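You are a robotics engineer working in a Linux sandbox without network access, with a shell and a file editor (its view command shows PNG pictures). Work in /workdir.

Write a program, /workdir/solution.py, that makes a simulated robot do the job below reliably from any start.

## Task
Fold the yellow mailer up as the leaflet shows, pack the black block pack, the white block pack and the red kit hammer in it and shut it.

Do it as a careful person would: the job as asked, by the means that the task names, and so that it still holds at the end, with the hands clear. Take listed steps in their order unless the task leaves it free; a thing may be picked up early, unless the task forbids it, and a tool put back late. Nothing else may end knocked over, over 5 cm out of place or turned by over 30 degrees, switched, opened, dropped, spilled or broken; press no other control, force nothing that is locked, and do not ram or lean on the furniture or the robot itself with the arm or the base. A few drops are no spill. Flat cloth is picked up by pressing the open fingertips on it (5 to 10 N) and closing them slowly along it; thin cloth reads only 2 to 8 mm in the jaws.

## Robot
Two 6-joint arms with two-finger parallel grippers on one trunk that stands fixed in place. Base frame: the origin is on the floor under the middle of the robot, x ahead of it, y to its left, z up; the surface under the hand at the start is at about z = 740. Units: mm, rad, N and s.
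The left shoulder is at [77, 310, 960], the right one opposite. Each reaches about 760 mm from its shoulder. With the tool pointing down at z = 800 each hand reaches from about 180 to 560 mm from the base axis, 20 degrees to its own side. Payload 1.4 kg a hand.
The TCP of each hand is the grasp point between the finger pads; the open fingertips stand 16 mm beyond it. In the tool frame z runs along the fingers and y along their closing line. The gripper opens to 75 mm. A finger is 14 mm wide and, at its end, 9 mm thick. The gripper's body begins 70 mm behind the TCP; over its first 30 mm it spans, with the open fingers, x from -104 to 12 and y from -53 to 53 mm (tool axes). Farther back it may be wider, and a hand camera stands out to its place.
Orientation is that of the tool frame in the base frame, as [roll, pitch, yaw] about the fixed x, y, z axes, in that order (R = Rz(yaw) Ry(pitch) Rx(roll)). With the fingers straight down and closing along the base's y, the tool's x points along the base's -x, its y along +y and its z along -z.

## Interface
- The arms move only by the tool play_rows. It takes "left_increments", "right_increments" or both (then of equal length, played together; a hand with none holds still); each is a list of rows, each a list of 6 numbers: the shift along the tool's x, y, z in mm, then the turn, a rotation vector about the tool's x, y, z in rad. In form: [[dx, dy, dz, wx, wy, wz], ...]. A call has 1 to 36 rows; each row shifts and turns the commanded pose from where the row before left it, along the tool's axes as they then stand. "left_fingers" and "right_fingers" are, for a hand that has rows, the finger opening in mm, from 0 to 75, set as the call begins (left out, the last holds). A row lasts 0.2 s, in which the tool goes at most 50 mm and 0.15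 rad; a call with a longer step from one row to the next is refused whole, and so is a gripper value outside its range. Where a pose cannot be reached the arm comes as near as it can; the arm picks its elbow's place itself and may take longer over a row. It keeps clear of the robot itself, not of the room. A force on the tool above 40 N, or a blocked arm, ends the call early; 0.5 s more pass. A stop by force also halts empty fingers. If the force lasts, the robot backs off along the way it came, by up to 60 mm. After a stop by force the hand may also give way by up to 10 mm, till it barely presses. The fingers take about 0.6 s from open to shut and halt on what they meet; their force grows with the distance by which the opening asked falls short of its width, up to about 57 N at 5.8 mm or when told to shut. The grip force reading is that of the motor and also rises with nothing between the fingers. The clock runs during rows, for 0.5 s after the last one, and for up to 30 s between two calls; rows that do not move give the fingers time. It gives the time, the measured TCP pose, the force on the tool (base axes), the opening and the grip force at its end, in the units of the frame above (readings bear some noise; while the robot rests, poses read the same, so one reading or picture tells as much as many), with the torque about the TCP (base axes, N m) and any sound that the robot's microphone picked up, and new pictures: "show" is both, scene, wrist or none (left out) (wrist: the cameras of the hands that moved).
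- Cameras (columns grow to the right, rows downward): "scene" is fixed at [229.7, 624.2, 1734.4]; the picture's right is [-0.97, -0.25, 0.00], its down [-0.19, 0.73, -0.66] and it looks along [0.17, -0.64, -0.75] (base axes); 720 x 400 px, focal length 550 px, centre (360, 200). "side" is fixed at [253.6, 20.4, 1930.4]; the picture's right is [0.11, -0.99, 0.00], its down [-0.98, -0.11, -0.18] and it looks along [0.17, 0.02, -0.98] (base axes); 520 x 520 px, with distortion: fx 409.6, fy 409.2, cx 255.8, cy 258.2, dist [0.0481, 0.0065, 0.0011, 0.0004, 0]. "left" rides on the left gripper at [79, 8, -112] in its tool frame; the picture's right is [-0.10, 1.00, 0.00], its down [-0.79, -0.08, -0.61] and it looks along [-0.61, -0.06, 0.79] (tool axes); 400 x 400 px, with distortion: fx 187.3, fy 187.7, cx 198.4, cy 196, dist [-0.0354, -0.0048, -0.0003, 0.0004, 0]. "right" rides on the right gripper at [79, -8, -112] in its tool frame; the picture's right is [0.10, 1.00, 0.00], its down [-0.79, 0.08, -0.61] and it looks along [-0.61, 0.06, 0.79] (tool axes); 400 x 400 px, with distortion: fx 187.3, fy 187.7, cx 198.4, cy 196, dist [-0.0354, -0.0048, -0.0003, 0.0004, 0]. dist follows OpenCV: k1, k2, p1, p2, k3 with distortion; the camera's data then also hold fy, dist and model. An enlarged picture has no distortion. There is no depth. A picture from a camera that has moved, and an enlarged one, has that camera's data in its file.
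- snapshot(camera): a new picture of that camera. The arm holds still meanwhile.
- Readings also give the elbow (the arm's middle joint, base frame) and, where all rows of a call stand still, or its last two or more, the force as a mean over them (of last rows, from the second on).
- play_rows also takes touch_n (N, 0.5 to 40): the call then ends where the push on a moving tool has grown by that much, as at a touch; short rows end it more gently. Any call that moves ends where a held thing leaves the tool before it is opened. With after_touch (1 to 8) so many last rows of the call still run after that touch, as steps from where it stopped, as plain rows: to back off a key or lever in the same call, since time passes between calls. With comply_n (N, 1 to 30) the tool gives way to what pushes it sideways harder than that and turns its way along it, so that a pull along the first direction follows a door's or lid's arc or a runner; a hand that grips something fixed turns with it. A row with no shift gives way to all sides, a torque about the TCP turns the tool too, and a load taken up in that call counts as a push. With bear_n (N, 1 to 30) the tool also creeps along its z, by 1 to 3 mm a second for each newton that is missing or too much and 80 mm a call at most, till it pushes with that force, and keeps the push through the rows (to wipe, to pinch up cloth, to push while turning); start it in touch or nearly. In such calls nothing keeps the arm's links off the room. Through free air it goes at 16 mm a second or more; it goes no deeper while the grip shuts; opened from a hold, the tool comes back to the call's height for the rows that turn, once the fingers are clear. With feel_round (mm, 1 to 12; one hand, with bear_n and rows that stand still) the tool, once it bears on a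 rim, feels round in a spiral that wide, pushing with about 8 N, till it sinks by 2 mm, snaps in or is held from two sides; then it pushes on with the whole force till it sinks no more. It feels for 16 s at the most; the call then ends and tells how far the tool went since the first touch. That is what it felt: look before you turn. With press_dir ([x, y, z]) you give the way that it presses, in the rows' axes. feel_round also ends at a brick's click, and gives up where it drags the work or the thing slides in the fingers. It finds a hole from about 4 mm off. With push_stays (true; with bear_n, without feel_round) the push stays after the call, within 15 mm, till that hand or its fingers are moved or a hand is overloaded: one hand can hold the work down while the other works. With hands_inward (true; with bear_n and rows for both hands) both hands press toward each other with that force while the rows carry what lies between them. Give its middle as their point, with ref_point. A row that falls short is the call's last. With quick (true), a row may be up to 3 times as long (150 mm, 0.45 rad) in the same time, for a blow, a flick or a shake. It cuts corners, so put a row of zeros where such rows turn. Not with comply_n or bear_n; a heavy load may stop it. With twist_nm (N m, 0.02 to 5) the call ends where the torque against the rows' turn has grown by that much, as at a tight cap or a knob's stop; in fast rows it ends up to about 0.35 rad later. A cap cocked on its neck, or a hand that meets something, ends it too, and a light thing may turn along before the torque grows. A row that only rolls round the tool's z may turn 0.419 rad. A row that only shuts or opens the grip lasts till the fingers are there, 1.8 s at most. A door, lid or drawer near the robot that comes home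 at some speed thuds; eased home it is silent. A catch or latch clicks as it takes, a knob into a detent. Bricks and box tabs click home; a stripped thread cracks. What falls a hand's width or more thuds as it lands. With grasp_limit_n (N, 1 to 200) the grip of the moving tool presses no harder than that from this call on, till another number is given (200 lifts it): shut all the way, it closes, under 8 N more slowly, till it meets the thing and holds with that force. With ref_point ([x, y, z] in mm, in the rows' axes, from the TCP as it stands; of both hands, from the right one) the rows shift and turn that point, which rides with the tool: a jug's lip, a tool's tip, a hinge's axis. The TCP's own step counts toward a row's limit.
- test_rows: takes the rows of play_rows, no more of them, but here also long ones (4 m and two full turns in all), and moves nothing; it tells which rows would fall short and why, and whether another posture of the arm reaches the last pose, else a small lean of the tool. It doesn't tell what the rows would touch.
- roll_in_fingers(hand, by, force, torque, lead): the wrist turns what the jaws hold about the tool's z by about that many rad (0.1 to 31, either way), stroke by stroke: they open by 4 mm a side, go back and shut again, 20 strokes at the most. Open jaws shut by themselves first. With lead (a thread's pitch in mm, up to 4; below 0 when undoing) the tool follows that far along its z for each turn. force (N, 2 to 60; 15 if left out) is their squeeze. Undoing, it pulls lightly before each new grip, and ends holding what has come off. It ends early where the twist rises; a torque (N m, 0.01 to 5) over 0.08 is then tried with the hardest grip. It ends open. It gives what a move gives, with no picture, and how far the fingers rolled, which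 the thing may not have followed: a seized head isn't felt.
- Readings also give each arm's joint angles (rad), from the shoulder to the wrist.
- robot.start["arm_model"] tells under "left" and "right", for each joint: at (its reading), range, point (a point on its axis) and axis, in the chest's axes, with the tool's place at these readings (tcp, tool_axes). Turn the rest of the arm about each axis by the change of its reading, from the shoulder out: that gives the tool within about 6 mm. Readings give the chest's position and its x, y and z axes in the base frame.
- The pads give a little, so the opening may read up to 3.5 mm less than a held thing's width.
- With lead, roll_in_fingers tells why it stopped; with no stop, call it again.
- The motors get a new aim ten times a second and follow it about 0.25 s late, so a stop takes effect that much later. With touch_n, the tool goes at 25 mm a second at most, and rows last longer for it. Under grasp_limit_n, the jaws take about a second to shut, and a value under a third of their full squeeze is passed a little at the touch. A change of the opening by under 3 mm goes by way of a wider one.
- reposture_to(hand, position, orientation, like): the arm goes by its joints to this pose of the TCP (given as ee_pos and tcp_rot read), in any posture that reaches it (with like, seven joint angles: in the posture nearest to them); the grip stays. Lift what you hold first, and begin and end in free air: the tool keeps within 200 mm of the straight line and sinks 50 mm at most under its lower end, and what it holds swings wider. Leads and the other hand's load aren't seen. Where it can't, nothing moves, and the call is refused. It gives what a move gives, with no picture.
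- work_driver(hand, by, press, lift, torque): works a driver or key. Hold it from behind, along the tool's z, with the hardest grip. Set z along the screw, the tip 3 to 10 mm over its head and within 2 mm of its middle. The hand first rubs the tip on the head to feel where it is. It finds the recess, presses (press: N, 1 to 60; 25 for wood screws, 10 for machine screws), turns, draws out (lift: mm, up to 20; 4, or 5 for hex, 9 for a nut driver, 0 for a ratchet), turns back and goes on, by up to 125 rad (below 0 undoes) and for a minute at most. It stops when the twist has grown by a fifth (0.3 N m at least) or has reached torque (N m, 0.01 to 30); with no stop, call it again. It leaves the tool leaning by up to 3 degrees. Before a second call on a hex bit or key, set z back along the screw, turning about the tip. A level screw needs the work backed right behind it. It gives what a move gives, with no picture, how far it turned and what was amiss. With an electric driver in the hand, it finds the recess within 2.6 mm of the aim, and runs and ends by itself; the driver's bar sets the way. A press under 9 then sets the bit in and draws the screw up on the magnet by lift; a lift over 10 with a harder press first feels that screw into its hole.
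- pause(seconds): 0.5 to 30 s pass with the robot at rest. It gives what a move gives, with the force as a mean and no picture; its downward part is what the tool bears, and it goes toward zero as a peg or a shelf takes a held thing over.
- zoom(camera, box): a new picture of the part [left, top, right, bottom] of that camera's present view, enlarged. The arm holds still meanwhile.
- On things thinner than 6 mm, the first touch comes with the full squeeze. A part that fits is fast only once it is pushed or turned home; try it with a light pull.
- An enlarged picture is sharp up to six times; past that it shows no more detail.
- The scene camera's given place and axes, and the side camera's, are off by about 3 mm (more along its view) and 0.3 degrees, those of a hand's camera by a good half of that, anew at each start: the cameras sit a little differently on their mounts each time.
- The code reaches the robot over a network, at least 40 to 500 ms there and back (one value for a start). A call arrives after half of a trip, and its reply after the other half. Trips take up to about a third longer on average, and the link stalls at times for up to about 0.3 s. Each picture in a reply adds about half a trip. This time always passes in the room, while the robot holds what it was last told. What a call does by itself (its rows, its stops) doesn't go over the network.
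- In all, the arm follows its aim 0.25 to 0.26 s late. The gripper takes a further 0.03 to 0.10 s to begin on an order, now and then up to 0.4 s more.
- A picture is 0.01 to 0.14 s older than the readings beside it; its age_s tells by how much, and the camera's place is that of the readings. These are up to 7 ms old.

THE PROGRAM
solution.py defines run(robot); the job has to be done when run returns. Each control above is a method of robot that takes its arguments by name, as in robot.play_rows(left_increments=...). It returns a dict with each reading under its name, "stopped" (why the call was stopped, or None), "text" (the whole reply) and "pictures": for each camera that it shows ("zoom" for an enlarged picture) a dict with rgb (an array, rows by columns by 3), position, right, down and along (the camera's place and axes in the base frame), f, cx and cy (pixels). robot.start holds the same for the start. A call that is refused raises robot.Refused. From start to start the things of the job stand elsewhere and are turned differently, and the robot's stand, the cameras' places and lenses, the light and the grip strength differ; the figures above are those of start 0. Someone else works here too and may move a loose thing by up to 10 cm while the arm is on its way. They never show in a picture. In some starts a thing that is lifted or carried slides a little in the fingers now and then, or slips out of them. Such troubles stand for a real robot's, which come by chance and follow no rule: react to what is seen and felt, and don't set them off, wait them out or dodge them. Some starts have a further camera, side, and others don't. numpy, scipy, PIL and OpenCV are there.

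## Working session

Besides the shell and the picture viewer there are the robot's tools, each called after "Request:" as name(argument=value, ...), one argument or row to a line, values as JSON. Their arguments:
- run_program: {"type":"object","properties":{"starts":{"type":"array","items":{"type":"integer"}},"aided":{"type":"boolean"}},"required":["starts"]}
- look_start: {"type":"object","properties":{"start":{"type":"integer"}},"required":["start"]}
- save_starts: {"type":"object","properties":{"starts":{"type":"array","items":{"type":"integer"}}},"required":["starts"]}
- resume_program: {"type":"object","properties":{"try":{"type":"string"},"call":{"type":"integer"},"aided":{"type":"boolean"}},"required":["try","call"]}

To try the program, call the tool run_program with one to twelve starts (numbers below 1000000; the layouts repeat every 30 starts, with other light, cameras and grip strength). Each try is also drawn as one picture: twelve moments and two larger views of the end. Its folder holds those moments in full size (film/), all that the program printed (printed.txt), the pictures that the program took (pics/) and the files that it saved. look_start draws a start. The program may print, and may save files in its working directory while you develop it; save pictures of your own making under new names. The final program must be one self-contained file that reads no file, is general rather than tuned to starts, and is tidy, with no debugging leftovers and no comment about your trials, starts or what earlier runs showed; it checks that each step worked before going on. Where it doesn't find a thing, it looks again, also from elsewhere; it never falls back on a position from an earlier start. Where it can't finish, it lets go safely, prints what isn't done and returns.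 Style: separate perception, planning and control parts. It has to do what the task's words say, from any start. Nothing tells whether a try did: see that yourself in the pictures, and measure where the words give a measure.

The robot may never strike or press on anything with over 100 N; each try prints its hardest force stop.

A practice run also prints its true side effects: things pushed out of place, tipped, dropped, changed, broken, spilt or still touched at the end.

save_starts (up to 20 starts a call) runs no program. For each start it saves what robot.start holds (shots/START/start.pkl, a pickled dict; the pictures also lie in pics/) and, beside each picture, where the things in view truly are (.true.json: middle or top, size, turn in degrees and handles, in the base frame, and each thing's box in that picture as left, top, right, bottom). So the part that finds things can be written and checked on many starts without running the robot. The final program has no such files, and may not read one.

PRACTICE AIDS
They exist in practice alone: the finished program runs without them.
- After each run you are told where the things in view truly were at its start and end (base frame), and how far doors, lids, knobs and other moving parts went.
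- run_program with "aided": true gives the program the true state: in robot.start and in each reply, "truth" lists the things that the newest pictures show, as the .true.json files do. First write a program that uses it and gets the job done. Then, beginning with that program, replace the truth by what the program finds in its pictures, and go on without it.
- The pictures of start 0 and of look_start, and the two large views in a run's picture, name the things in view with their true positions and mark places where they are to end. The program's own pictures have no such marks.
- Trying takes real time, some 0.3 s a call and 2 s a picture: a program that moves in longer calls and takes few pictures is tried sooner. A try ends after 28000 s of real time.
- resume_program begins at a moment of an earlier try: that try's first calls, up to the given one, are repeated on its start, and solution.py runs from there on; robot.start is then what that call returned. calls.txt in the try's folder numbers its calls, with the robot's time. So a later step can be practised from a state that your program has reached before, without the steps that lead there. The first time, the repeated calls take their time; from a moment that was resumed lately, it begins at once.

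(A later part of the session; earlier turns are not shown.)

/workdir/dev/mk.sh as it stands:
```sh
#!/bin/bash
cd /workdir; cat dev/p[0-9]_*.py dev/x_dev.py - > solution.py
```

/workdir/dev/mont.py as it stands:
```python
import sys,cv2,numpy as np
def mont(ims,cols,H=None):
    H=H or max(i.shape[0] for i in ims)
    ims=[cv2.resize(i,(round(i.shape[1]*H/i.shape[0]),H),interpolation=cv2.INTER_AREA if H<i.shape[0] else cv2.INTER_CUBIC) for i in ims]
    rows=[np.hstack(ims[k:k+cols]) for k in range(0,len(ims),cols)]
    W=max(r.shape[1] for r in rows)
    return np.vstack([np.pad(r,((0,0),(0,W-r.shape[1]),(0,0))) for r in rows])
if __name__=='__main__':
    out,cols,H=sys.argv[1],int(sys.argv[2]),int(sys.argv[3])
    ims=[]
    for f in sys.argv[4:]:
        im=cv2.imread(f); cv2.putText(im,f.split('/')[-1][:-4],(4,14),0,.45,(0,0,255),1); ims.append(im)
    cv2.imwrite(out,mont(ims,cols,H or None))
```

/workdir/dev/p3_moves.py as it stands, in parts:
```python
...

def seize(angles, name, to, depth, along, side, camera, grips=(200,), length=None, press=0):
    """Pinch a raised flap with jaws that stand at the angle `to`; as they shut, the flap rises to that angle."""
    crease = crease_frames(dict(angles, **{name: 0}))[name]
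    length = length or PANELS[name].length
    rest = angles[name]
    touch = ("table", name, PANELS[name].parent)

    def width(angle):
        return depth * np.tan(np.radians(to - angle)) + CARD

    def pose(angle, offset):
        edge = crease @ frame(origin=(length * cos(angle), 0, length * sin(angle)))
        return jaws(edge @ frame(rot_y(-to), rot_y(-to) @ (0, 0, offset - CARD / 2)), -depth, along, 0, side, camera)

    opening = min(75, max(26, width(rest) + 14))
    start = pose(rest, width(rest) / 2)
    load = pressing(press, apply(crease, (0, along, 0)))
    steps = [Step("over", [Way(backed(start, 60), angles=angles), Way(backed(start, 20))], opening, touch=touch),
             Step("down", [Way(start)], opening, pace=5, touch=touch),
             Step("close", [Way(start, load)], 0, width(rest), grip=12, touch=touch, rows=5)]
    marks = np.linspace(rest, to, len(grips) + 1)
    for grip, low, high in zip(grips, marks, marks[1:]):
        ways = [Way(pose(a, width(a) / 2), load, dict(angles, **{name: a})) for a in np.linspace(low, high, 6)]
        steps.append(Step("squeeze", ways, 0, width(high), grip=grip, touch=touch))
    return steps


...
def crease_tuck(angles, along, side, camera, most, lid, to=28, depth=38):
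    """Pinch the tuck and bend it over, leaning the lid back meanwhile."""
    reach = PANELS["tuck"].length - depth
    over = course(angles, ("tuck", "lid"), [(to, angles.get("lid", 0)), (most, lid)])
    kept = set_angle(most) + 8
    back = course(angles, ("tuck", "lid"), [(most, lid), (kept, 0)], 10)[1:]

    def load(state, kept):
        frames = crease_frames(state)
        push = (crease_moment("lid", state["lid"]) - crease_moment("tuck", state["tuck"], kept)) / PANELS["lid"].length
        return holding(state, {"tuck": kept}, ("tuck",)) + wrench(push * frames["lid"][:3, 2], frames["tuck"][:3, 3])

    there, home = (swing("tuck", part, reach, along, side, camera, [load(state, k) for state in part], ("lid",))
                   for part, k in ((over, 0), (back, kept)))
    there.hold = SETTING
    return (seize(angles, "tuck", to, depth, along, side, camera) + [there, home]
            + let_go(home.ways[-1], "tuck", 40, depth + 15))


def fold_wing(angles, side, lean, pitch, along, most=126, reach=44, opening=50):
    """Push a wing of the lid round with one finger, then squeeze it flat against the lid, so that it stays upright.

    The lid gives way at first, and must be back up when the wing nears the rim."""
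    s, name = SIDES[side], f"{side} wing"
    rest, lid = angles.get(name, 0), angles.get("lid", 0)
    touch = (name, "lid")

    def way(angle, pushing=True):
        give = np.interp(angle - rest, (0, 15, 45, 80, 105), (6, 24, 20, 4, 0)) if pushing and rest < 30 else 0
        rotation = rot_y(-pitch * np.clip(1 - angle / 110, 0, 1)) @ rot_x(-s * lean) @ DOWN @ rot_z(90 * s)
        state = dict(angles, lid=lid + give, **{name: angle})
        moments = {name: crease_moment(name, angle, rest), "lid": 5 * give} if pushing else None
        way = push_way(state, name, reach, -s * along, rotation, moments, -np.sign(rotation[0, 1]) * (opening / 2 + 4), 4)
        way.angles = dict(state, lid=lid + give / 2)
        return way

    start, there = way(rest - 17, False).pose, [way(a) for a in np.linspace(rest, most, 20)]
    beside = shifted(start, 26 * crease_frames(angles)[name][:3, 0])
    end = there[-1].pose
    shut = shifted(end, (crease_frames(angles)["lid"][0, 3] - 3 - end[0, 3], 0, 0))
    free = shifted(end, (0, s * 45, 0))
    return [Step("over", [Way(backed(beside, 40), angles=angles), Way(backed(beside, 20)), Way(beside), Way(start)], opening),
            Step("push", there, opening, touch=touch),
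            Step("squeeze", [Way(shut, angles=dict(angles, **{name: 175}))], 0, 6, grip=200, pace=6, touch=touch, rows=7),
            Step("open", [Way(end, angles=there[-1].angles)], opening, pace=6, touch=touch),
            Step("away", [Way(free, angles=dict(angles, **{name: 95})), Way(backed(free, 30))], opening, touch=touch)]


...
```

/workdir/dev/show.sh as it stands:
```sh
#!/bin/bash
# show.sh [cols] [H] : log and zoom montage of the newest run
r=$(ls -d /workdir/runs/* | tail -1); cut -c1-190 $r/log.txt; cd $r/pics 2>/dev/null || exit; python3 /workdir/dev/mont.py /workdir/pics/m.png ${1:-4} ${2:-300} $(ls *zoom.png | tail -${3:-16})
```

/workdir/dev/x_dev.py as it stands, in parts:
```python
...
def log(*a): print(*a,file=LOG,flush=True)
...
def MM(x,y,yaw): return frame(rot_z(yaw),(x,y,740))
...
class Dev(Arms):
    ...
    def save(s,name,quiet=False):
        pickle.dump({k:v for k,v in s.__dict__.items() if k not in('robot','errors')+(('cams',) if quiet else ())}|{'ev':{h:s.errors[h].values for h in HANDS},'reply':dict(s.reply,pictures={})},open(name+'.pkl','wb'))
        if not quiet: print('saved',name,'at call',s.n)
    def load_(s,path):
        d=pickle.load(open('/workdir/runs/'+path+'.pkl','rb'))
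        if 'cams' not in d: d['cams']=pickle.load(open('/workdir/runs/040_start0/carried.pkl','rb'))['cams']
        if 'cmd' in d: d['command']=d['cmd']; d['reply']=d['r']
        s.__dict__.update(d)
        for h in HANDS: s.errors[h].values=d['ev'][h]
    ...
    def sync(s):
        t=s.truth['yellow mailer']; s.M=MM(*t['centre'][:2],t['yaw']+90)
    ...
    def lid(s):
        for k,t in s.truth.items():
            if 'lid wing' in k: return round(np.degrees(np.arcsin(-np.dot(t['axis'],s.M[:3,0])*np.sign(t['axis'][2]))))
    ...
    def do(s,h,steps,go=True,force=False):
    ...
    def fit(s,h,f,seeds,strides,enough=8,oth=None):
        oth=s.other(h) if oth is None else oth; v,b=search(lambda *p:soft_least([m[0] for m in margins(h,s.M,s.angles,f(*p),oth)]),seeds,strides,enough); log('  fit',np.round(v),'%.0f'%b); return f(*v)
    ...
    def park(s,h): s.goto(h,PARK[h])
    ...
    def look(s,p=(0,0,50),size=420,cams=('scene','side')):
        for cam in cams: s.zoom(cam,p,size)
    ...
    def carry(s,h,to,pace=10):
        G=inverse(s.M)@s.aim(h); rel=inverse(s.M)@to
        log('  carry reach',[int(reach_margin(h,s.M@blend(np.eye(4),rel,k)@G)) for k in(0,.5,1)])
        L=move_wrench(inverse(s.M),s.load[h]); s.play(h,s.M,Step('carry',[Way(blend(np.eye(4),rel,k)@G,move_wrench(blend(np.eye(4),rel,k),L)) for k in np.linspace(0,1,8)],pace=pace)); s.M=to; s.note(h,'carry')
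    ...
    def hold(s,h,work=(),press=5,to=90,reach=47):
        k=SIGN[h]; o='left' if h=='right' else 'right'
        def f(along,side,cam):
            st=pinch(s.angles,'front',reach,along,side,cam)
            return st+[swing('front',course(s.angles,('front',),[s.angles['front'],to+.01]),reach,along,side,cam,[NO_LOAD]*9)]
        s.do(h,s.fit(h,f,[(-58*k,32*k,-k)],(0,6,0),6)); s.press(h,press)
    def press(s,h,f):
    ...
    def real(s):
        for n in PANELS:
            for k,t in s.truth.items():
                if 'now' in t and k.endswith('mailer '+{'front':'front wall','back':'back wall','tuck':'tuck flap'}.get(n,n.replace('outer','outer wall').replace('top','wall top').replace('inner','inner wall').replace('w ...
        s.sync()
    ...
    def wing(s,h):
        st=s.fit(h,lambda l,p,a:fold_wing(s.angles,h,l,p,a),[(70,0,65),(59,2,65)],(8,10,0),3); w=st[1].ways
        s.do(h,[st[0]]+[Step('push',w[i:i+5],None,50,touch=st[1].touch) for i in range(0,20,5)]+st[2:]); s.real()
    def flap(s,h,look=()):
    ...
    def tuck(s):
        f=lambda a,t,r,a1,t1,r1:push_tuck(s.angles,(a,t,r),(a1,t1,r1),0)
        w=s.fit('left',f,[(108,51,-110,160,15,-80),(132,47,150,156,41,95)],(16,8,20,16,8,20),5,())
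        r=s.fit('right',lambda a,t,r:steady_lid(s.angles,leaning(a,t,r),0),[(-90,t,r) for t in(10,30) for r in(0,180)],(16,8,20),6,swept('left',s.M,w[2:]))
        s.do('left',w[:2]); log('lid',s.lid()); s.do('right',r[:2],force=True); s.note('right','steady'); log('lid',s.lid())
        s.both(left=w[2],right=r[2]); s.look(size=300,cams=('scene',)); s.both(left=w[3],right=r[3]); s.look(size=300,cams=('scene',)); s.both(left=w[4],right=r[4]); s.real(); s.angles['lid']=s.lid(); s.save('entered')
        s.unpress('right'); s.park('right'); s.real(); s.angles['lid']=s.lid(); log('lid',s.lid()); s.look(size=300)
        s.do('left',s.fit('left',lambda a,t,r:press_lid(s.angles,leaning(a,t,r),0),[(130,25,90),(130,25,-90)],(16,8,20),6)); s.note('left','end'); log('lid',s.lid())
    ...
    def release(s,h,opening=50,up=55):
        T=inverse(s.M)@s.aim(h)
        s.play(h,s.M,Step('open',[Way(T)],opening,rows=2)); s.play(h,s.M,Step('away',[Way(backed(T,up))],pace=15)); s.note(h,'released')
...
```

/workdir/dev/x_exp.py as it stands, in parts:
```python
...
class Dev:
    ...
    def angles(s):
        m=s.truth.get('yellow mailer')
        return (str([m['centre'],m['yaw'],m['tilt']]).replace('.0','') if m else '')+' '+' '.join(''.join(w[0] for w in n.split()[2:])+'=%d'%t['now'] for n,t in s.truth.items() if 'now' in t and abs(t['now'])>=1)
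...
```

Request:
resume_program(
  try="078_start0",
  call=339,
  aided=true,
)

```text
start 0: the program crashed; ended at 872 s after 4 calls; force stops 0; side effects: kitbox front is still touched; kitbox right dust is still touched; picture: runs/079_start0/film.png
truly, at the start (base frame, mm): yellow mailer middle [382.0, -214.0, 741.0], turned -98.0 degrees; black block pack middle [414.0, 159.0, 756.0], turned -121.0 degrees; yellow mailer inside top [386.0, -214.0, 743.0], turned -98.0 degrees; white block pack middle [490.0, 122.0, 756.0], turned -118.0 degrees; red kit hammer middle [605.0, 65.0, 756.0], turned -26.0 degrees; black two-by-six brick middle [374.0, 441.0, 746.0], turned -91.0 degrees; black two-by-six brick middle [324.0, 438.0, 746.0], turned 92.0 degrees; yellow two-by-two brick middle [423.0, 453.0, 746.0], turned 95.0 degrees; white base plate middle [380.0, 579.0, 742.0], turned -88.0 degrees; black two-by-four brick middle [426.0, 395.0, 746.0], turned 86.0 degrees; yellow mailer front wall middle [282.0, -200.0, 741.0], turned to 0.0 degrees (shut 90.0, open 0.0); black two-by-four brick middle [374.0, 364.0, 746.0], turned 88.0 degrees; black two-by-four brick middle [324.0, 362.0, 746.0], turned -90.0 degrees; yellow mailer left front ear middle [302.0, -66.0, 741.0], turned to -0.0 degrees (shut 90.0, open 0.0); yellow mailer left outer wall middle [403.0, -71.0, 741.0], turned to 0.0 degrees (shut 90.0, open 0.0); black two-by-four brick middle [420.0, 329.0, 746.0], turned -88.0 degrees
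truly, at the end (base frame, mm): yellow mailer middle [403.0, -95.0, 741.0], turned -93.0 degrees; black block pack middle [414.0, 160.0, 756.0], turned -121.0 degrees; yellow mailer inside top [407.0, -95.0, 743.0], turned -93.0 degrees; white block pack middle [490.0, 122.0, 756.0], turned -118.0 degrees; red kit hammer middle [605.0, 66.0, 756.0], turned -26.0 degrees; yellow mailer right lid wing middle [454.0, -178.0, 879.0], turned to 127.8 degrees (shut 90.0, open 0.0); yellow mailer left front ear middle [372.0, 12.0, 776.0], turned to 89.6 degrees (shut 90.0, open 0.0); yellow mailer front wall middle [337.0, -92.0, 777.0], turned to 90.3 degrees (shut 90.0, open 0.0); yellow mailer left wall top middle [408.0, 10.0, 813.0], turned to 78.7 degrees (shut 90.0, open 0.0); yellow mailer left inner wall middle [408.0, 6.0, 779.0], turned to 100.6 degrees (shut 90.0, open 0.0); yellow mailer left outer wall middle [408.0, 13.0, 777.0], turned to 89.7 degrees (shut 90.0, open 0.0); yellow mailer lid middle [478.0, -99.0, 877.0], turned to 1.1 degrees (shut 90.0, open 0.0); yellow mailer right wall top middle [398.0, -200.0, 813.0], turned to 83.7 degrees (shut 90.0, open 0.0); yellow mailer right back ear middle [437.0, -202.0, 778.0], turned to 89.6 degrees (shut 90.0, open 0.0); yellow mailer tuck flap middle [464.0, -98.0, 968.0], turned to 38.1 degrees (shut 90.0, open 0.0); yellow mailer right inner wall middle [398.0, -196.0, 778.0], turned to 95.7 degrees (shut 90.0, open 0.0)
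truly, parts that move: yellow mailer front wall turns from 90 (shut) to 0 (open) degrees: 0 at the start, 0 to 90.3 on the way, 90.3 at the end; yellow mailer left front ear turns from 90 (shut) to 0 (open) degrees: -0 at the start, -0 to 89.6 on the way, 89.6 at the end; yellow mailer left outer wall turns from 90 (shut) to 0 (open) degrees: 0 at the start, 0 to 89.7 on the way, 89.7 at the end; yellow mailer left lid wing turns from 90 (shut) to 0 (open) degrees: 59.5 at the start, 59.5 to 172 on the way, 93.7 at the end; yellow mailer left wall top turns from 90 (shut) to 0 (open) degrees: 78.8 at the start, 78.7 to 78.8 on the way, 78.7 at the end; yellow mailer right lid wing turns from 90 (shut) to 0 (open) degrees: 62.2 at the start, 62.1 to 127.9 on the way, 127.8 at the end; yellow mailer right wall top turns from 90 (shut) to 0 (open) degrees: 83.7 at the start, 83.7 to 83.7 on the way, 83.7 at the end; yellow mailer right inner wall turns from 90 (shut) to 0 (open) degrees: 95.7 at the start, 95.7 to 95.7 on the way, 95.7 at the end
Traceback (most recent call last):
  File "solution.py", line 1155, in run
    for k,t in d.truth.items(): log(k,t.get('now'),t['centre'])
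                                                   ~^^^^^^^^^^
KeyError: 'centre'
```

```bash
cd /workdir; dev/show.sh 2 450 4
```

```text
yellow mailer None [403.0, -95.0, 741.0]
black block pack None [414.0, 160.0, 756.0]
```

View /workdir/pics/m.png

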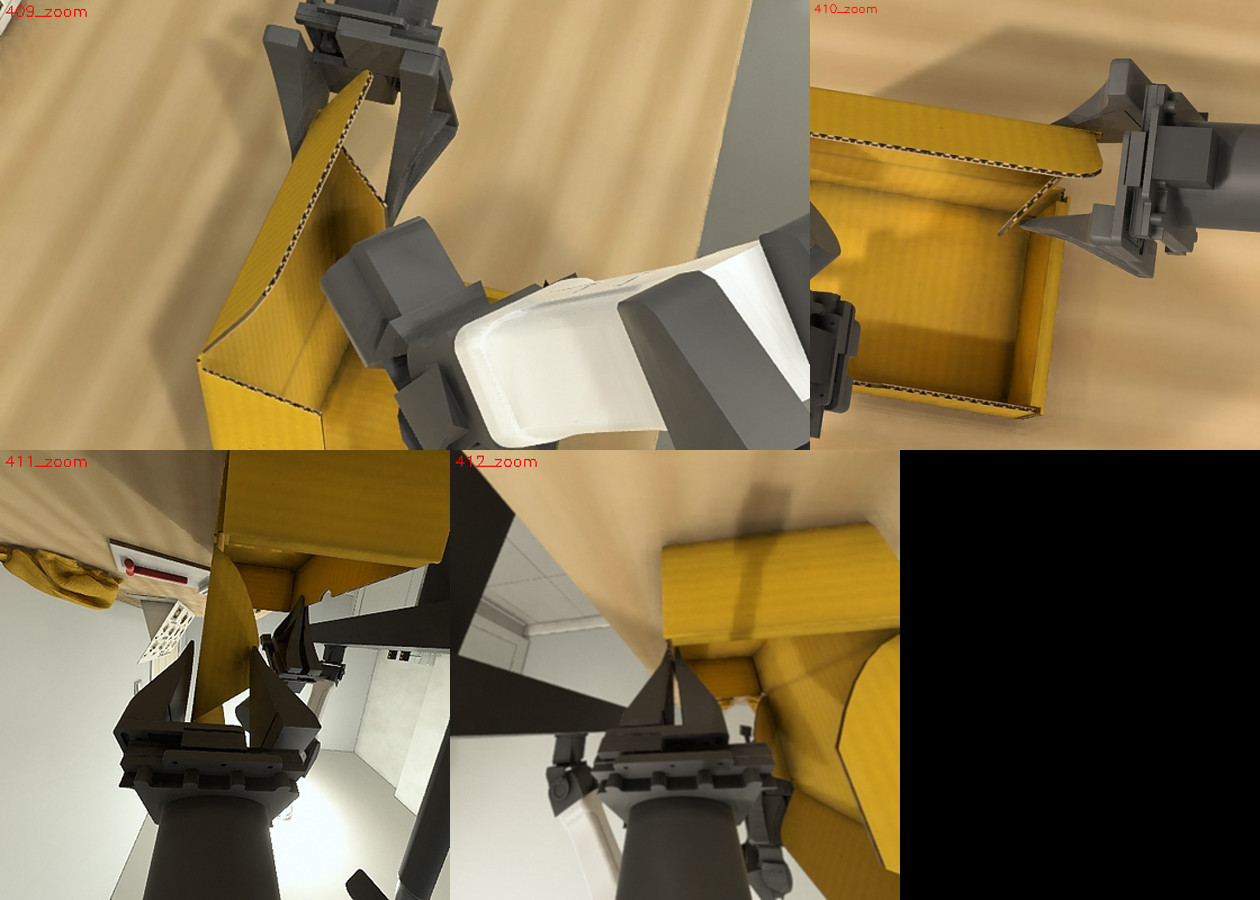

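```bash
cd /workdir; sed -i 's/most=126, reach=44, opening=50)/most=126, reach=44, opening=66)/' dev/p3_moves.py
sed -i "s/\[(-58\*k,32\*k,-k)\],(0,6,0),6)); s.press(h,press)/[(-58*k,32*k,-k)],(0,6,0),6)); s.press(h,press); s.sync()/; s/Step('push',w\[i:i+5\],None,50/Step('push',w[i:i+5],None,66/" dev/x_dev.py
dev/mk.sh <<'E'
def run(robot):
    d=Dev(robot); d.load_('078_start0/winged'); d.real(); d.angles['lid']=0
    d.hold('left',to=91); d.wing('right'); d.park('right'); d.release('left'); d.park('left'); d.real()
    d.hold('right',to=91); d.angles['lid']=0
    d.do('left',d.fit('left',lambda a,sd:crease_tuck(d.angles,a,sd,1,85,-10,to=d.angles['tuck']+12),[(65,-30)],(0,6),4)); d.real()
    d.park('left'); d.release('right'); d.park('right'); d.real(); log(d.angles,d.lid()); d.angles['lid']=d.lid()+90-d.angles['back']; d.look((0,0,100),420,('scene',)); d.save('winged')
    if min(d.angles['left wing'],d.angles['right wing'])<85: return
    d.tuck(); d.park('left'); d.look((0,0,50),320); d.save('shut')
E
```

```text
(no output)
```

Request:
resume_program(
  try="078_start0",
  call=347,
  aided=true,
)

```text
start 0: the program ran to its end; ended at 1059 s after 68 calls; force stops 0; side effects: none; picture: runs/080_start0/film.png
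truly, at the start (base frame, mm): yellow mailer middle [382.0, -214.0, 741.0], turned -98.0 degrees; black block pack middle [414.0, 159.0, 756.0], turned -121.0 degrees; yellow mailer inside top [386.0, -214.0, 743.0], turned -98.0 degrees; white block pack middle [490.0, 122.0, 756.0], turned -118.0 degrees; red kit hammer middle [605.0, 65.0, 756.0], turned -26.0 degrees; black two-by-six brick middle [374.0, 441.0, 746.0], turned -91.0 degrees; black two-by-six brick middle [324.0, 438.0, 746.0], turned 92.0 degrees; yellow two-by-two brick middle [423.0, 453.0, 746.0], turned 95.0 degrees; white base plate middle [380.0, 579.0, 742.0], turned -88.0 degrees; black two-by-four brick middle [426.0, 395.0, 746.0], turned 86.0 degrees; yellow mailer front wall middle [282.0, -200.0, 741.0], turned to 0.0 degrees (shut 90.0, open 0.0); black two-by-four brick middle [374.0, 364.0, 746.0], turned 88.0 degrees; black two-by-four brick middle [324.0, 362.0, 746.0], turned -90.0 degrees; yellow mailer left front ear middle [302.0, -66.0, 741.0], turned to -0.0 degrees (shut 90.0, open 0.0); yellow mailer left outer wall middle [403.0, -71.0, 741.0], turned to 0.0 degrees (shut 90.0, open 0.0); black two-by-four brick middle [420.0, 329.0, 746.0], turned -88.0 degrees
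truly, at the end (base frame, mm): yellow mailer middle [292.0, -178.0, 741.0], turned -29.0 degrees; black block pack middle [414.0, 160.0, 756.0], turned -121.0 degrees; yellow mailer inside top [294.0, -174.0, 743.0], turned -29.0 degrees; white block pack middle [490.0, 122.0, 756.0], turned -118.0 degrees; red kit hammer middle [605.0, 66.0, 756.0], turned -26.0 degrees; yellow mailer tuck flap middle [257.0, -240.0, 899.0], turned to -0.7 degrees (shut 90.0, open 0.0); black two-by-four brick middle [324.0, 362.0, 746.0], turned -90.0 degrees; black two-by-four brick middle [420.0, 329.0, 746.0], turned -88.0 degrees; black two-by-four brick middle [374.0, 364.0, 746.0], turned 88.0 degrees; black two-by-four brick middle [426.0, 395.0, 746.0], turned 86.0 degrees; black two-by-six brick middle [324.0, 438.0, 746.0], turned 92.0 degrees; yellow mailer right lid wing middle [372.0, -227.0, 825.0], turned to 97.4 degrees (shut 90.0, open 0.0); black two-by-six brick middle [374.0, 441.0, 746.0], turned -91.0 degrees; yellow mailer right wall top middle [384.0, -228.0, 813.0], turned to 83.8 degrees (shut 90.0, open 0.0); yellow two-by-two brick middle [423.0, 453.0, 746.0], turned 95.0 degrees; yellow mailer front wall middle [260.0, -235.0, 777.0], turned to 90.7 degrees (shut 90.0, open 0.0)
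truly, parts that move: yellow mailer front wall turns from 90 (shut) to 0 (open) degrees: 0 at the start, 0 to 90.7 on the way, 90.7 at the end; yellow mailer left front ear turns from 90 (shut) to 0 (open) degrees: -0 at the start, -0 to 89.6 on the way, 89.6 at the end; yellow mailer left outer wall turns from 90 (shut) to 0 (open) degrees: 0 at the start, 0 to 89.7 on the way, 89.7 at the end; yellow mailer right lid wing turns from 90 (shut) to 0 (open) degrees: 127.9 at the start, 93.6 to 172 on the way, 97.4 at the end; yellow mailer left wall top turns from 90 (shut) to 0 (open) degrees: 78.7 at the start, 78.2 to 78.7 on the way, 78.2 at the end; yellow mailer left inner wall turns from 90 (shut) to 0 (open) degrees: 100.6 at the start, 100.6 to 101.1 on the way, 101.1 at the end; yellow mailer lid turns from 90 (shut) to 0 (open) degrees: 1.1 at the start, -4.9 to 88.3 on the way, 56.6 at the end; yellow mailer right wall top turns from 90 (shut) to 0 (open) degrees: 83.7 at the start, 83.7 to 83.8 on the way, 83.8 at the end
saved winged at call 387
saved entered at call 402
saved shut at call 415
```

```bash
cd /workdir; dev/show.sh 4 300 7
```

```text
  fit [-58.  43.  -1.] 2
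350 down l [-65  60  48] err [ 1  2 -1] 0deg f [ 0.  -0.7 -0.6] w 35.8 | [402, -95, 741, -3, 0] 
351 close l [-64  61  48] err [ 1  3 -1] 0deg f [-0.  -0.8 -0.5] w 2.3 | [416, -90, 742, 0, 0] 
352 swing l [-65  60  48] err [ 1  2 -1] 0deg f [ 0.  -0.6 -0.4] w 2.3 | [416, -90, 742, 0, 0] 
353 pressed l [-65  62  46] err [ 1  4 -2] 1deg f [-0.4 -0.6 -5. ] w 2.3 | [417, -90, 742, 0, 0] 
  fit [61. -0. 65.] -2
  plan -1 reach@over | 0 tuck@squeeze
356 push r [  61 -107  139] err [-1  2  1] 0deg f [0.1 0.3 0. ] w 66.2 | [417, -90, 741, 0, 0] rlw=93
357 push r [ 60 -93 140] err [-1  5  2] 1deg f [ 0.2  0.6 -0.1] w 66.2 | [417, -90, 741, 0, 0] rlw=101
358 push r [ 60 -81 140] err [-2  7  2] 2deg f [ 0.5  1.  -0.3] w 66.2 | [417, -90, 742, 0, 0] rlw=115
359 push r [ 64 -68 141] err [-2  9  3] 2deg f [ 1.   1.8 -1. ] w 66.2 | [417, -90, 741, 0, 0] rlw=129 tf=23
360 squeeze r [ 65 -74 140] err [0 4 2] 1deg f [-0.  -0.9 -0.2] w 5.1 | [416, -91, 741, 0, 0] rlw=172 tf=6
365 released l [-70 100  87] err [ 3  1 -1] 0deg f [-0.4  0.1  0.7] w 50.0 | [416, -90, 741, 0, 0] tf=21
  TRANSIT 6
  fit [ 58. -42.   1.] 4
369 down r [-65 -59  54] err [ 1 -1  6] 1deg f [ 0.8  2.4 -4.7] w 36.3 | [416, -90, 741, 0, 0] rlw=97
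370 close r [-65 -59  53] err [ 1 -1  5] 0deg f [ 0.9  2.5 -4.6] w 2.3 | [419, -91, 742, 0, 0] 
371 swing r [-66 -59  54] err [ 0 -1  5] 1deg f [ 0.8  2.4 -4.5] w 2.3 | [419, -91, 742, 0, 0] 
372 pressed r [-65 -60  53] err [ 0 -2  4] 0deg f [ 0.6  2.3 -8.9] w 2.3 | [419, -90, 741, 0, 0] 
  fit [ 65 -30] 6
375 down l [ 51  67 221] err [-1  2 -3] 1deg f [ 0.6 -0.5 -0. ] w 25.7 | [419, -90, 741, 0, 0] l=-4
376 close l [ 52  66 223] err [ 0  1 -1] 0deg f [ 0.  -0.1  0.1] w 0.0 | [419, -90, 741, 0, 0] 
377 squeeze l [ 48  65 219] err [3 0 3] 0deg f [-0.5  0.1  0.1] w 0.0 | [419, -90, 741, 0, 0] 
379 swing l [ 72  70 216] err [7 5 8] 2deg f [-1.5  1.2  0.4] w 0.0 | [419, -90, 741, 0, 0] bw=86
380 swing l [ 49  65 216] err [ 0  0 -4] 1deg f [-1.1  0.6  1.2] w 0.0 | [419, -90, 741, 0, 0] 
381 let go l [ 49  65 216] err [ 0  0 -4] 1deg f [-1.1  0.6  1.2] w 39.9 | [419, -90, 741, 0, 0] 
385 released r [-72 -94  90] err [-4  1  0] 1deg f [ 0.6  0.  -0.3] w 49.8 | [419, -90, 741, 0, 0] 
{'front': 90.7, 'back': 86.8, 'lid': -1.4, 'left front ear': 89.6, 'left back ear': 89.6, 'left wing': 93.1, 'left outer': 89.7, 'left top': 78.2, 'left inner': 101.1, 'right front ear': 89.
  fit [116.  49. 135. 154.  58.  95.] 5
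  fit [-90  30 180] 9
390 lower l [-53   3 183] err [ 4  3 -1] 1deg f [-0.6 -0.4 -1. ] w 0.2 | [289, -100, 742, 15, 0] tf=31 l=3
lid 1
393 steady r [53 -3 94] err [-6 -3 -5] 2deg f [ 0.4  0.1 -1.8] w 0.1 | [288, -101, 742, 15, 0] 
lid 1
394 fold l [-46  15 164] err [15 15 -8] 4deg f [ 0.3 -1.7 -2.5] w 0.2 | [287, -101, 742, 15, 1] l=6 bw=88
394 fold r [35 -8 87] err [-23  -8 -13] 6deg f [ 0.1  0.6 -2.1] w 0.1 | [287, -101, 742, 15, 1] 
    lid 6 want 46 52
395 fold l [-30  10 173] err [30 10 19] 6deg f [ 2.2 -3.4 -5.3] w 0.2 | [291, -117, 741, 18, 0] 
395 fold r [ 21 -13  79] err [-37 -13 -20] 9deg f [ 0.   0.8 -1.3] w 0.1 | [291, -117, 741, 18, 0] 
    lid 5 want 47 71
396 fold l [-24   5 176] err [31  5 36] 8deg f [ 5.5 -5.5 -7.8] w 0.2 | [297, -137, 741, 22, 0] l=8 tf=29
396 fold r [ 14 -14  77] err [-43 -14 -22] 10deg f [-0.6  0.7 -1.8] w 0.1 | [297, -137, 741, 22, 0] 
    lid 7 want 48 90
397 fold l [-20   1 161] err [25  1 34] 7deg f [ 5.  -2.3 -5.6] w 0.2 | [284, -163, 741, 31, 0] tf=26
397 fold r [ 14 -24  65] err [-43 -24 -34] 12deg f [-2.5  1.7  1.7] w 0.1 | [284, -163, 741, 31, 0] 
    lid 0 want 49 109
398 fold l [-18  -1 159] err [23 -1 37] 8deg f [ 6.1 -2.3 -5.9] w 0.2 | [285, -170, 741, 32, 0] 
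398 fold r [ 15 -26  62] err [-42 -26 -37] 12deg f [-3.5  1.6  2.5] w 0.1 | [285, -170, 741, 32, 0] 
    lid 1 want 50 118
400 enter l [-20  -5 149] err [35 -5 62] 13deg f [ 6.2 -3.8 -6.8] w 0.2 | [281, -172, 741, 34, 0] l=1
400 enter r [ 13 -28  51] err [-36 -28 -40] 12deg f [-4.   1.8  4.4] w 0.1 | [281, -172, 741, 34, 0] 
    lid 1 want 67 114
402 away l [-89   3 157] err [ 3  3 -4] 1deg f [-1.9  1.3  1.8] w 0.2 | [289, -149, 741, 63, 0] tf=22 bw=91
402 away r [ 26 -21  61] err [-23 -21 -31] 7deg f [ 0.1  0.8 -0.5] w 0.1 | [289, -149, 741, 63, 0] 
    lid 2 want 67 103
lid 3
  fit [  98.   25. -210.] 7
  TRANSIT 1
411 shut l [-41  -1  77] err [ 6 -1  1] 1deg f [-0.8  0.2 -8.6] w 0.2 | [296, -173, 741, 59, 0] l=88 tf=-17
412 end l [-43  -3 145] err [ 4 -3 -1] 0deg f [-0.4  0.5  0.4] w 0.2 | [292, -178, 741, 61, 0] l=56
lid 58
```

```bash
cd /workdir; dev/mk.sh <<'E'
def run(robot):
    d=Dev(robot); d.load_('080_start0/a372'); d.real(); d.angles.update(lid=-2,tuck=21,back=87)
    d.carry('right',MM(400,-100,0)); d.sync()
    d.do('left',d.fit('left',lambda a,sd:crease_tuck(d.angles,a,sd,1,88,-10,to=36),[(65,-30)],(0,6),4)); d.real()
    d.park('left'); d.release('right'); d.park('right'); d.real(); log(d.angles,d.lid()); d.angles['lid']=d.lid()+90-d.angles['back']; d.look((0,0,100),420,('scene',)); d.save('winged')
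    if d.angles['tuck']<44: return
    d.tuck(); d.park('left'); d.look((0,0,50),320); d.save('shut')
E
```

```text
(no output)
```

Request:
resume_program(
  try="080_start0",
  call=372,
  aided=true,
)

```text
start 0: the program ran to its end; ended at 983 s after 16 calls; force stops 0; side effects: none; picture: runs/081_start0/film.png
truly, at the start (base frame, mm): yellow mailer middle [382.0, -214.0, 741.0], turned -98.0 degrees; black block pack middle [414.0, 159.0, 756.0], turned -121.0 degrees; yellow mailer inside top [386.0, -214.0, 743.0], turned -98.0 degrees; white block pack middle [490.0, 122.0, 756.0], turned -118.0 degrees; red kit hammer middle [605.0, 65.0, 756.0], turned -26.0 degrees; black two-by-six brick middle [374.0, 441.0, 746.0], turned -91.0 degrees; black two-by-six brick middle [324.0, 438.0, 746.0], turned 92.0 degrees; yellow two-by-two brick middle [423.0, 453.0, 746.0], turned 95.0 degrees; white base plate middle [380.0, 579.0, 742.0], turned -88.0 degrees; black two-by-four brick middle [426.0, 395.0, 746.0], turned 86.0 degrees; yellow mailer front wall middle [282.0, -200.0, 741.0], turned to 0.0 degrees (shut 90.0, open 0.0); black two-by-four brick middle [374.0, 364.0, 746.0], turned 88.0 degrees; black two-by-four brick middle [324.0, 362.0, 746.0], turned -90.0 degrees; yellow mailer left front ear middle [302.0, -66.0, 741.0], turned to -0.0 degrees (shut 90.0, open 0.0); yellow mailer left outer wall middle [403.0, -71.0, 741.0], turned to 0.0 degrees (shut 90.0, open 0.0); black two-by-four brick middle [420.0, 329.0, 746.0], turned -88.0 degrees
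truly, at the end (base frame, mm): yellow mailer middle [411.0, -99.0, 741.0], turned -90.0 degrees; black block pack middle [414.0, 160.0, 756.0], turned -121.0 degrees; yellow mailer inside top [415.0, -99.0, 743.0], turned -90.0 degrees; white block pack middle [490.0, 122.0, 756.0], turned -118.0 degrees; red kit hammer middle [605.0, 66.0, 756.0], turned -26.0 degrees; black two-by-four brick middle [324.0, 362.0, 746.0], turned -90.0 degrees; black two-by-four brick middle [420.0, 329.0, 746.0], turned -88.0 degrees; black two-by-four brick middle [374.0, 364.0, 746.0], turned 88.0 degrees; yellow mailer left lid wing middle [453.0, -3.0, 879.0], turned to 93.1 degrees (shut 90.0, open 0.0); black two-by-four brick middle [426.0, 395.0, 746.0], turned 86.0 degrees; yellow mailer left wall top middle [411.0, 7.0, 813.0], turned to 77.8 degrees (shut 90.0, open 0.0); black two-by-six brick middle [324.0, 438.0, 746.0], turned 92.0 degrees; black two-by-six brick middle [374.0, 441.0, 746.0], turned -91.0 degrees; yellow mailer left outer wall middle [411.0, 10.0, 777.0], turned to 89.7 degrees (shut 90.0, open 0.0); yellow two-by-two brick middle [423.0, 453.0, 746.0], turned 95.0 degrees; yellow mailer left inner wall middle [411.0, 3.0, 779.0], turned to 101.5 degrees (shut 90.0, open 0.0)
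truly, parts that move: yellow mailer front wall turns from 90 (shut) to 0 (open) degrees: 0 at the start, 0 to 90.8 on the way, 88.8 at the end; yellow mailer left front ear turns from 90 (shut) to 0 (open) degrees: -0 at the start, -0 to -0 on the way, -0 at the end; yellow mailer left outer wall turns from 90 (shut) to 0 (open) degrees: 0 at the start, 0 to 89.7 on the way, 89.7 at the end; yellow mailer left lid wing turns from 90 (shut) to 0 (open) degrees: 93.6 at the start, 93.1 to 93.6 on the way, 93.1 at the end; yellow mailer left wall top turns from 90 (shut) to 0 (open) degrees: 78.5 at the start, 77.8 to 78.5 on the way, 77.8 at the end; yellow mailer left inner wall turns from 90 (shut) to 0 (open) degrees: 100.8 at the start, 100.8 to 101.5 on the way, 101.5 at the end; yellow mailer left back ear turns from 90 (shut) to 0 (open) degrees: 89.6 at the start, 89.6 to 89.6 on the way, 89.6 at the end; yellow mailer lid turns from 90 (shut) to 0 (open) degrees: 0.2 at the start, -3.7 to 9.5 on the way, -0.2 at the end
saved winged at call 388
```

```bash
cd /workdir; dev/show.sh 4 300 7
```

```text
  carry reach [44, 43, 40]
373 carry r [-60 -58  52] err [9 0 3] 2deg f [-0.6  0.7 -6.3] w 2.2 | [410, -96, 744, 1, 2] 
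  fit [ 65 -30] 6
376 down l [ 83  75 234] err [ 4 10  5] 2deg f [ 0.6 -2.1 -1.5] w 26.6 | [412, -98, 741, 0, 0] fw=88 tf=35
377 close l [ 83  69 232] err [4 4 3] 1deg f [-0.1 -0.8 -0.5] w 0.1 | [411, -98, 742, 0, 0] tf=31
378 squeeze l [ 73  66 223] err [ 6  1 -2] 0deg f [-1.5  0.4  1.3] w 0.1 | [411, -98, 742, 0, 0] l=1
380 swing l [ 85  70 241] err [12  5 36] 6deg f [-0.8  0.2 -2.7] w 0.1 | [411, -98, 741, 0, 0] tf=56 l=-3
381 swing l [ 61  66 222] err [4 1 1] 1deg f [-1.9  0.6  0.8] w 0.1 | [411, -98, 742, 0, 0] tf=40 l=5
382 let go l [ 64  63 227] err [ 7 -2  7] 2deg f [-2.1  0.7  0.4] w 39.7 | [411, -98, 741, 0, 0] tf=46 l=9
386 released r [-82 -97  89] err [-3 -1  0] 1deg f [ 0.5  0.4 -0.4] w 50.1 | [411, -99, 741, 0, 0] tf=31
{'front': 88.8, 'back': 89.0, 'lid': -0.2, 'left front ear': 89.6, 'left back ear': 89.6, 'left wing': 93.1, 'left outer': 89.7, 'left top': 77.8, 'left inner': 101.5, 'right front ear': 89.
```

```bash
cd /workdir; python3 - <<'E'
p='dev/p3_moves.py'; s=open(p).read()
s=s.replace("grips=(200,), length=None, press=0):","grips=(200,), length=None, press=0, least=26):")
s=s.replace("opening = min(75, max(26, width(rest) + 14))","opening = min(75, max(least, width(rest) + 14))")
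s=s.replace('seize(angles, "tuck", to, depth, along, side, camera) +','seize(angles, "tuck", to, depth, along, side, camera, least=60) +')
open(p,'w').write(s)
E
dev/mk.sh <<'E'
def run(robot):
    d=Dev(robot); d.load_('081_start0/winged'); d.real(); d.angles.update(lid=0,tuck=31,back=89); d.hold('right',to=91)
    d.do('left',d.fit('left',lambda a,sd:crease_tuck(d.angles,a,sd,1,88,-10,to=36),[(65,-30)],(0,6),4)); d.real()
    d.park('left'); d.release('right'); d.park('right'); d.real(); log(d.angles['tuck'],d.angles['back'],d.lid()); d.angles['lid']=d.lid()+90-d.angles['back']; d.look((0,0,100),420,('scene',)); d.save('winged')
    if d.angles['tuck']<44: return
    d.tuck(); d.park('left'); d.look((0,0,50),320); d.save('shut')
E
```

```text
(no output)
```

Request:
resume_program(
  try="081_start0",
  call=388,
  aided=true,
)

```text
start 0: the program crashed; ended at 1082 s after 39 calls; force stops 0; side effects: none; picture: runs/082_start0/film.png
truly, at the start (base frame, mm): yellow mailer middle [382.0, -214.0, 741.0], turned -98.0 degrees; black block pack middle [414.0, 159.0, 756.0], turned -121.0 degrees; yellow mailer inside top [386.0, -214.0, 743.0], turned -98.0 degrees; white block pack middle [490.0, 122.0, 756.0], turned -118.0 degrees; red kit hammer middle [605.0, 65.0, 756.0], turned -26.0 degrees; black two-by-six brick middle [374.0, 441.0, 746.0], turned -91.0 degrees; black two-by-six brick middle [324.0, 438.0, 746.0], turned 92.0 degrees; yellow two-by-two brick middle [423.0, 453.0, 746.0], turned 95.0 degrees; white base plate middle [380.0, 579.0, 742.0], turned -88.0 degrees; black two-by-four brick middle [426.0, 395.0, 746.0], turned 86.0 degrees; yellow mailer front wall middle [282.0, -200.0, 741.0], turned to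 0.0 degrees (shut 90.0, open 0.0); black two-by-four brick middle [374.0, 364.0, 746.0], turned 88.0 degrees; black two-by-four brick middle [324.0, 362.0, 746.0], turned -90.0 degrees; yellow mailer left front ear middle [302.0, -66.0, 741.0], turned to -0.0 degrees (shut 90.0, open 0.0); yellow mailer left outer wall middle [403.0, -71.0, 741.0], turned to 0.0 degrees (shut 90.0, open 0.0); black two-by-four brick middle [420.0, 329.0, 746.0], turned -88.0 degrees
truly, at the end (base frame, mm): yellow mailer middle [460.0, -93.0, 741.0], turned -95.0 degrees; black block pack middle [414.0, 160.0, 756.0], turned -121.0 degrees; yellow mailer inside top [464.0, -94.0, 743.0], turned -95.0 degrees; white block pack middle [490.0, 122.0, 756.0], turned -118.0 degrees; red kit hammer middle [605.0, 66.0, 756.0], turned -26.0 degrees; yellow mailer tuck flap middle [426.0, -90.0, 919.0], turned to 65.3 degrees (shut 90.0, open 0.0); yellow mailer lid middle [491.0, -96.0, 868.0], turned to 30.3 degrees (shut 90.0, open 0.0); yellow mailer right lid wing middle [459.0, -187.0, 855.0], turned to 97.6 degrees (shut 90.0, open 0.0); yellow mailer left lid wing middle [477.0, 1.0, 855.0], turned to 93.0 degrees (shut 90.0, open 0.0); yellow mailer right wall top middle [450.0, -198.0, 813.0], turned to 83.8 degrees (shut 90.0, open 0.0); yellow mailer front wall middle [393.0, -87.0, 777.0], turned to 89.7 degrees (shut 90.0, open 0.0); yellow mailer left wall top middle [470.0, 11.0, 813.0], turned to 77.2 degrees (shut 90.0, open 0.0); yellow mailer back wall middle [525.0, -100.0, 777.0], turned to 91.1 degrees (shut 90.0, open 0.0); yellow mailer right inner wall middle [450.0, -194.0, 778.0], turned to 95.6 degrees (shut 90.0, open 0.0); yellow mailer left inner wall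 middle [469.0, 8.0, 779.0], turned to 102.1 degrees (shut 90.0, open 0.0); yellow mailer right outer wall middle [449.0, -201.0, 777.0], turned to 89.6 degrees (shut 90.0, open 0.0)
truly, parts that move: yellow mailer front wall turns from 90 (shut) to 0 (open) degrees: 0 at the start, 0 to 90.8 on the way, 89.7 at the end; yellow mailer left front ear turns from 90 (shut) to 0 (open) degrees: -0 at the start, -0 to 89.6 on the way, 89.6 at the end; yellow mailer left outer wall turns from 90 (shut) to 0 (open) degrees: 0 at the start, 0 to 89.7 on the way, 89.7 at the end; yellow mailer right wall top turns from 90 (shut) to 0 (open) degrees: 83.7 at the start, 83.7 to 83.8 on the way, 83.8 at the end; yellow mailer right inner wall turns from 90 (shut) to 0 (open) degrees: 95.7 at the start, 95.6 to 95.7 on the way, 95.6 at the end; yellow mailer right outer wall turns from 90 (shut) to 0 (open) degrees: 89.6 at the start, 89.6 to 89.6 on the way, 89.6 at the end; yellow mailer right lid wing turns from 90 (shut) to 0 (open) degrees: 97.8 at the start, 97.6 to 97.8 on the way, 97.6 at the end; yellow mailer back wall turns from 90 (shut) to 0 (open) degrees: 88.4 at the start, 84.1 to 91.1 on the way, 91.1 at the end
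saved winged at call 409
saved entered at call 422
Traceback (most recent call last):
  File "solution.py", line 1158, in run
    d.tuck(); d.park('left'); d.look((0,0,50),320); d.save('shut')
    ~~~~~~^^
  File "solution.py", line 1146, in tuck
    s.do('left',s.fit('left',lambda a,t,r:press_lid(s.angles,leaning(a,t,r),0),[(130,25,90),(130,25,-90)],(16,8,20),6)); s.note('left','end'); log('lid',s.lid())
    ~~~~^^^^^^^^^^^^^^^^^^^^^^^^^^^^^^^^^^^^^^^^^^^^^^^^^^^^^^^^^^^^^^^^^^^^^^^^^^^^^^^^^^^^^^^^^^^^^^^^^^^^^^^^^^^^^^^
  File "solution.py", line 1049, in do
    if go: s.goto(h,s.M@steps[0].ways[0].pose,steps[0].fingers)
           ~~~~~~^^^^^^^^^^^^^^^^^^^^^^^^^^^^^^^^^^^^^^^^^^^^^^
  File "solution.py", line 1067, in goto
    s.glide(h,best[1],opening); s.resync(h)
                                ~~~~~~~~^^^
  File "solution.py", line 1071, in resync
    log('  RESYNC',q-s.joints(h)); raise RuntimeError('resync'); T=s.command[h]@inverse(TIP)
                                   ^^^^^^^^^^^^^^^^^^^^^^^^^^^^
RuntimeError: resync
```

```bash
cd /workdir; dev/show.sh 4 300 7
```

```text
  fit [ 58. -40.   1.] 7
391 down r [-68 -59  53] err [ 0 -1  4] 0deg f [ 0.9  2.2 -4.4] w 36.1 | [411, -99, 741, 0, 0] 
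392 close r [-68 -59  53] err [ 0 -1  5] 1deg f [ 1.1  2.4 -4.9] w 2.4 | [413, -98, 742, 0, 0] 
393 swing r [-64 -58  54] err [2 0 5] 1deg f [ 0.5  1.9 -4.2] w 2.4 | [416, -96, 742, 0, 1] 
394 pressed r [-64 -59  52] err [ 2 -1  4] 1deg f [ 0.3  1.5 -7.9] w 2.4 | [416, -96, 741, 0, 0] 
  fit [ 65 -30] 7
397 down l [ 58  67 226] err [ 0  2 -1] 1deg f [ 0.1 -0.2 -0. ] w 59.8 | [416, -96, 741, 0, 0] 
398 close l [ 57  66 223] err [-1  1 -3] 1deg f [0.1 0.1 0.4] w 2.9 | [418, -96, 742, 0, 1] tf=38 l=-2
399 squeeze l [ 56  64 222] err [ 1 -1 -3] 1deg f [-0.6  0.6  0.9] w 2.9 | [418, -97, 742, 0, 0] 
401 swing l [ 68  68 200] err [ 2  3 -6] 2deg f [-1.2  1.9  1.8] w 3.0 | [419, -97, 741, 0, 0] tf=87 l=-6 bw=84
402 swing l [ 52  67 215] err [ 3  2 -5] 0deg f [-2.7  1.1  1.9] w 3.0 | [419, -97, 742, 0, 0] tf=52 l=3
403 let go l [ 51  66 215] err [ 2  1 -5] 1deg f [-2.1  0.9  1.7] w 39.6 | [419, -97, 742, 0, 0] 
407 released r [-76 -96  90] err [-3 -1 -1] 1deg f [ 0.4  0.3 -0.2] w 50.1 | [419, -97, 741, 0, 0] 
51.2 84.2 -5
  fit [ 108   51 -110  160   15  -80] 6
  fit [-90.  41. -18.] -5
412 lower l [-45   0 176] err [ 7  0 12] 2deg f [ 0.2 -1.  -3.6] w 0.2 | [409, -103, 741, 1, 0] tf=74 l=28 lwt=77 liw=102 bw=91
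lid 29
  plan -1 lid@press | 7 lid@over
415 steady r [64 -5 93] err [ 1 -5 -7] 2deg f [-0.3  0.7 -1.8] w 0.0 | [410, -103, 741, 0, 0] 
lid 30
416 fold l [-40   4 160] err [9 4 9] 1deg f [ 2.6 -0.9 -3.9] w 0.2 | [417, -102, 741, -4, 0] tf=86 l=34
416 fold r [59 -6 89] err [ -4  -6 -10] 3deg f [-1.5  1.2 -2.8] w 0.0 | [417, -102, 741, -4, 0] 
    lid 35 want 47 81
417 fold l [-35   3 157] err [11  3 18] 3deg f [ 5.5 -1.3 -6.4] w 0.2 | [417, -102, 741, -4, 0] tf=99
417 fold r [57 -7 89] err [ -5  -7 -10] 3deg f [-3.8  1.5 -4.7] w 0.0 | [417, -102, 741, -4, 0] 
    lid 35 want 48 100
418 fold l [-29   1 154] err [11  1 26] 4deg f [ 7.3 -1.2 -8.2] w 0.2 | [417, -102, 742, -4, 0] tf=114
418 fold r [57 -7 88] err [ -4  -7 -11] 3deg f [-5.5  1.4 -5.5] w 0.0 | [417, -102, 742, -4, 0] 
    lid 35 want 50 118
420 enter l [-50   2 121] err [ 5  2 28] 3deg f [ 9.  -1.7 -8.4] w 0.2 | [417, -102, 745, -4, 3] l=56
420 enter r [56 -6 85] err [ 3 -6 -9] 3deg f [-6.4  1.1 -5.3] w 0.0 | [417, -102, 745, -4, 3] 
    lid 55 want 67 114
   TEXT left hand out of reach, approached as far as the arm can: row 11 (row 11: the arm would meet the other arm; short by 4.0 mm and 0.0 rad)
422 away l [-85   1 142] err [  6   1 -26] 1deg f [-3.8  1.1  8.6] w 0.2 | [421, -101, 741, -5, 0] tf=65 l=48
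422 away r [58 -7 85] err [ 4 -7 -9] 3deg f [-1.   1.  -7.3] w 0.0 | [421, -101, 741, -5, 0] 
    lid 49 want 67 103
lid 45
  fit [130  25  90] 8
  RESYNC [-0.6 -1.3 -3.4  4.   0.3  0.6]
```

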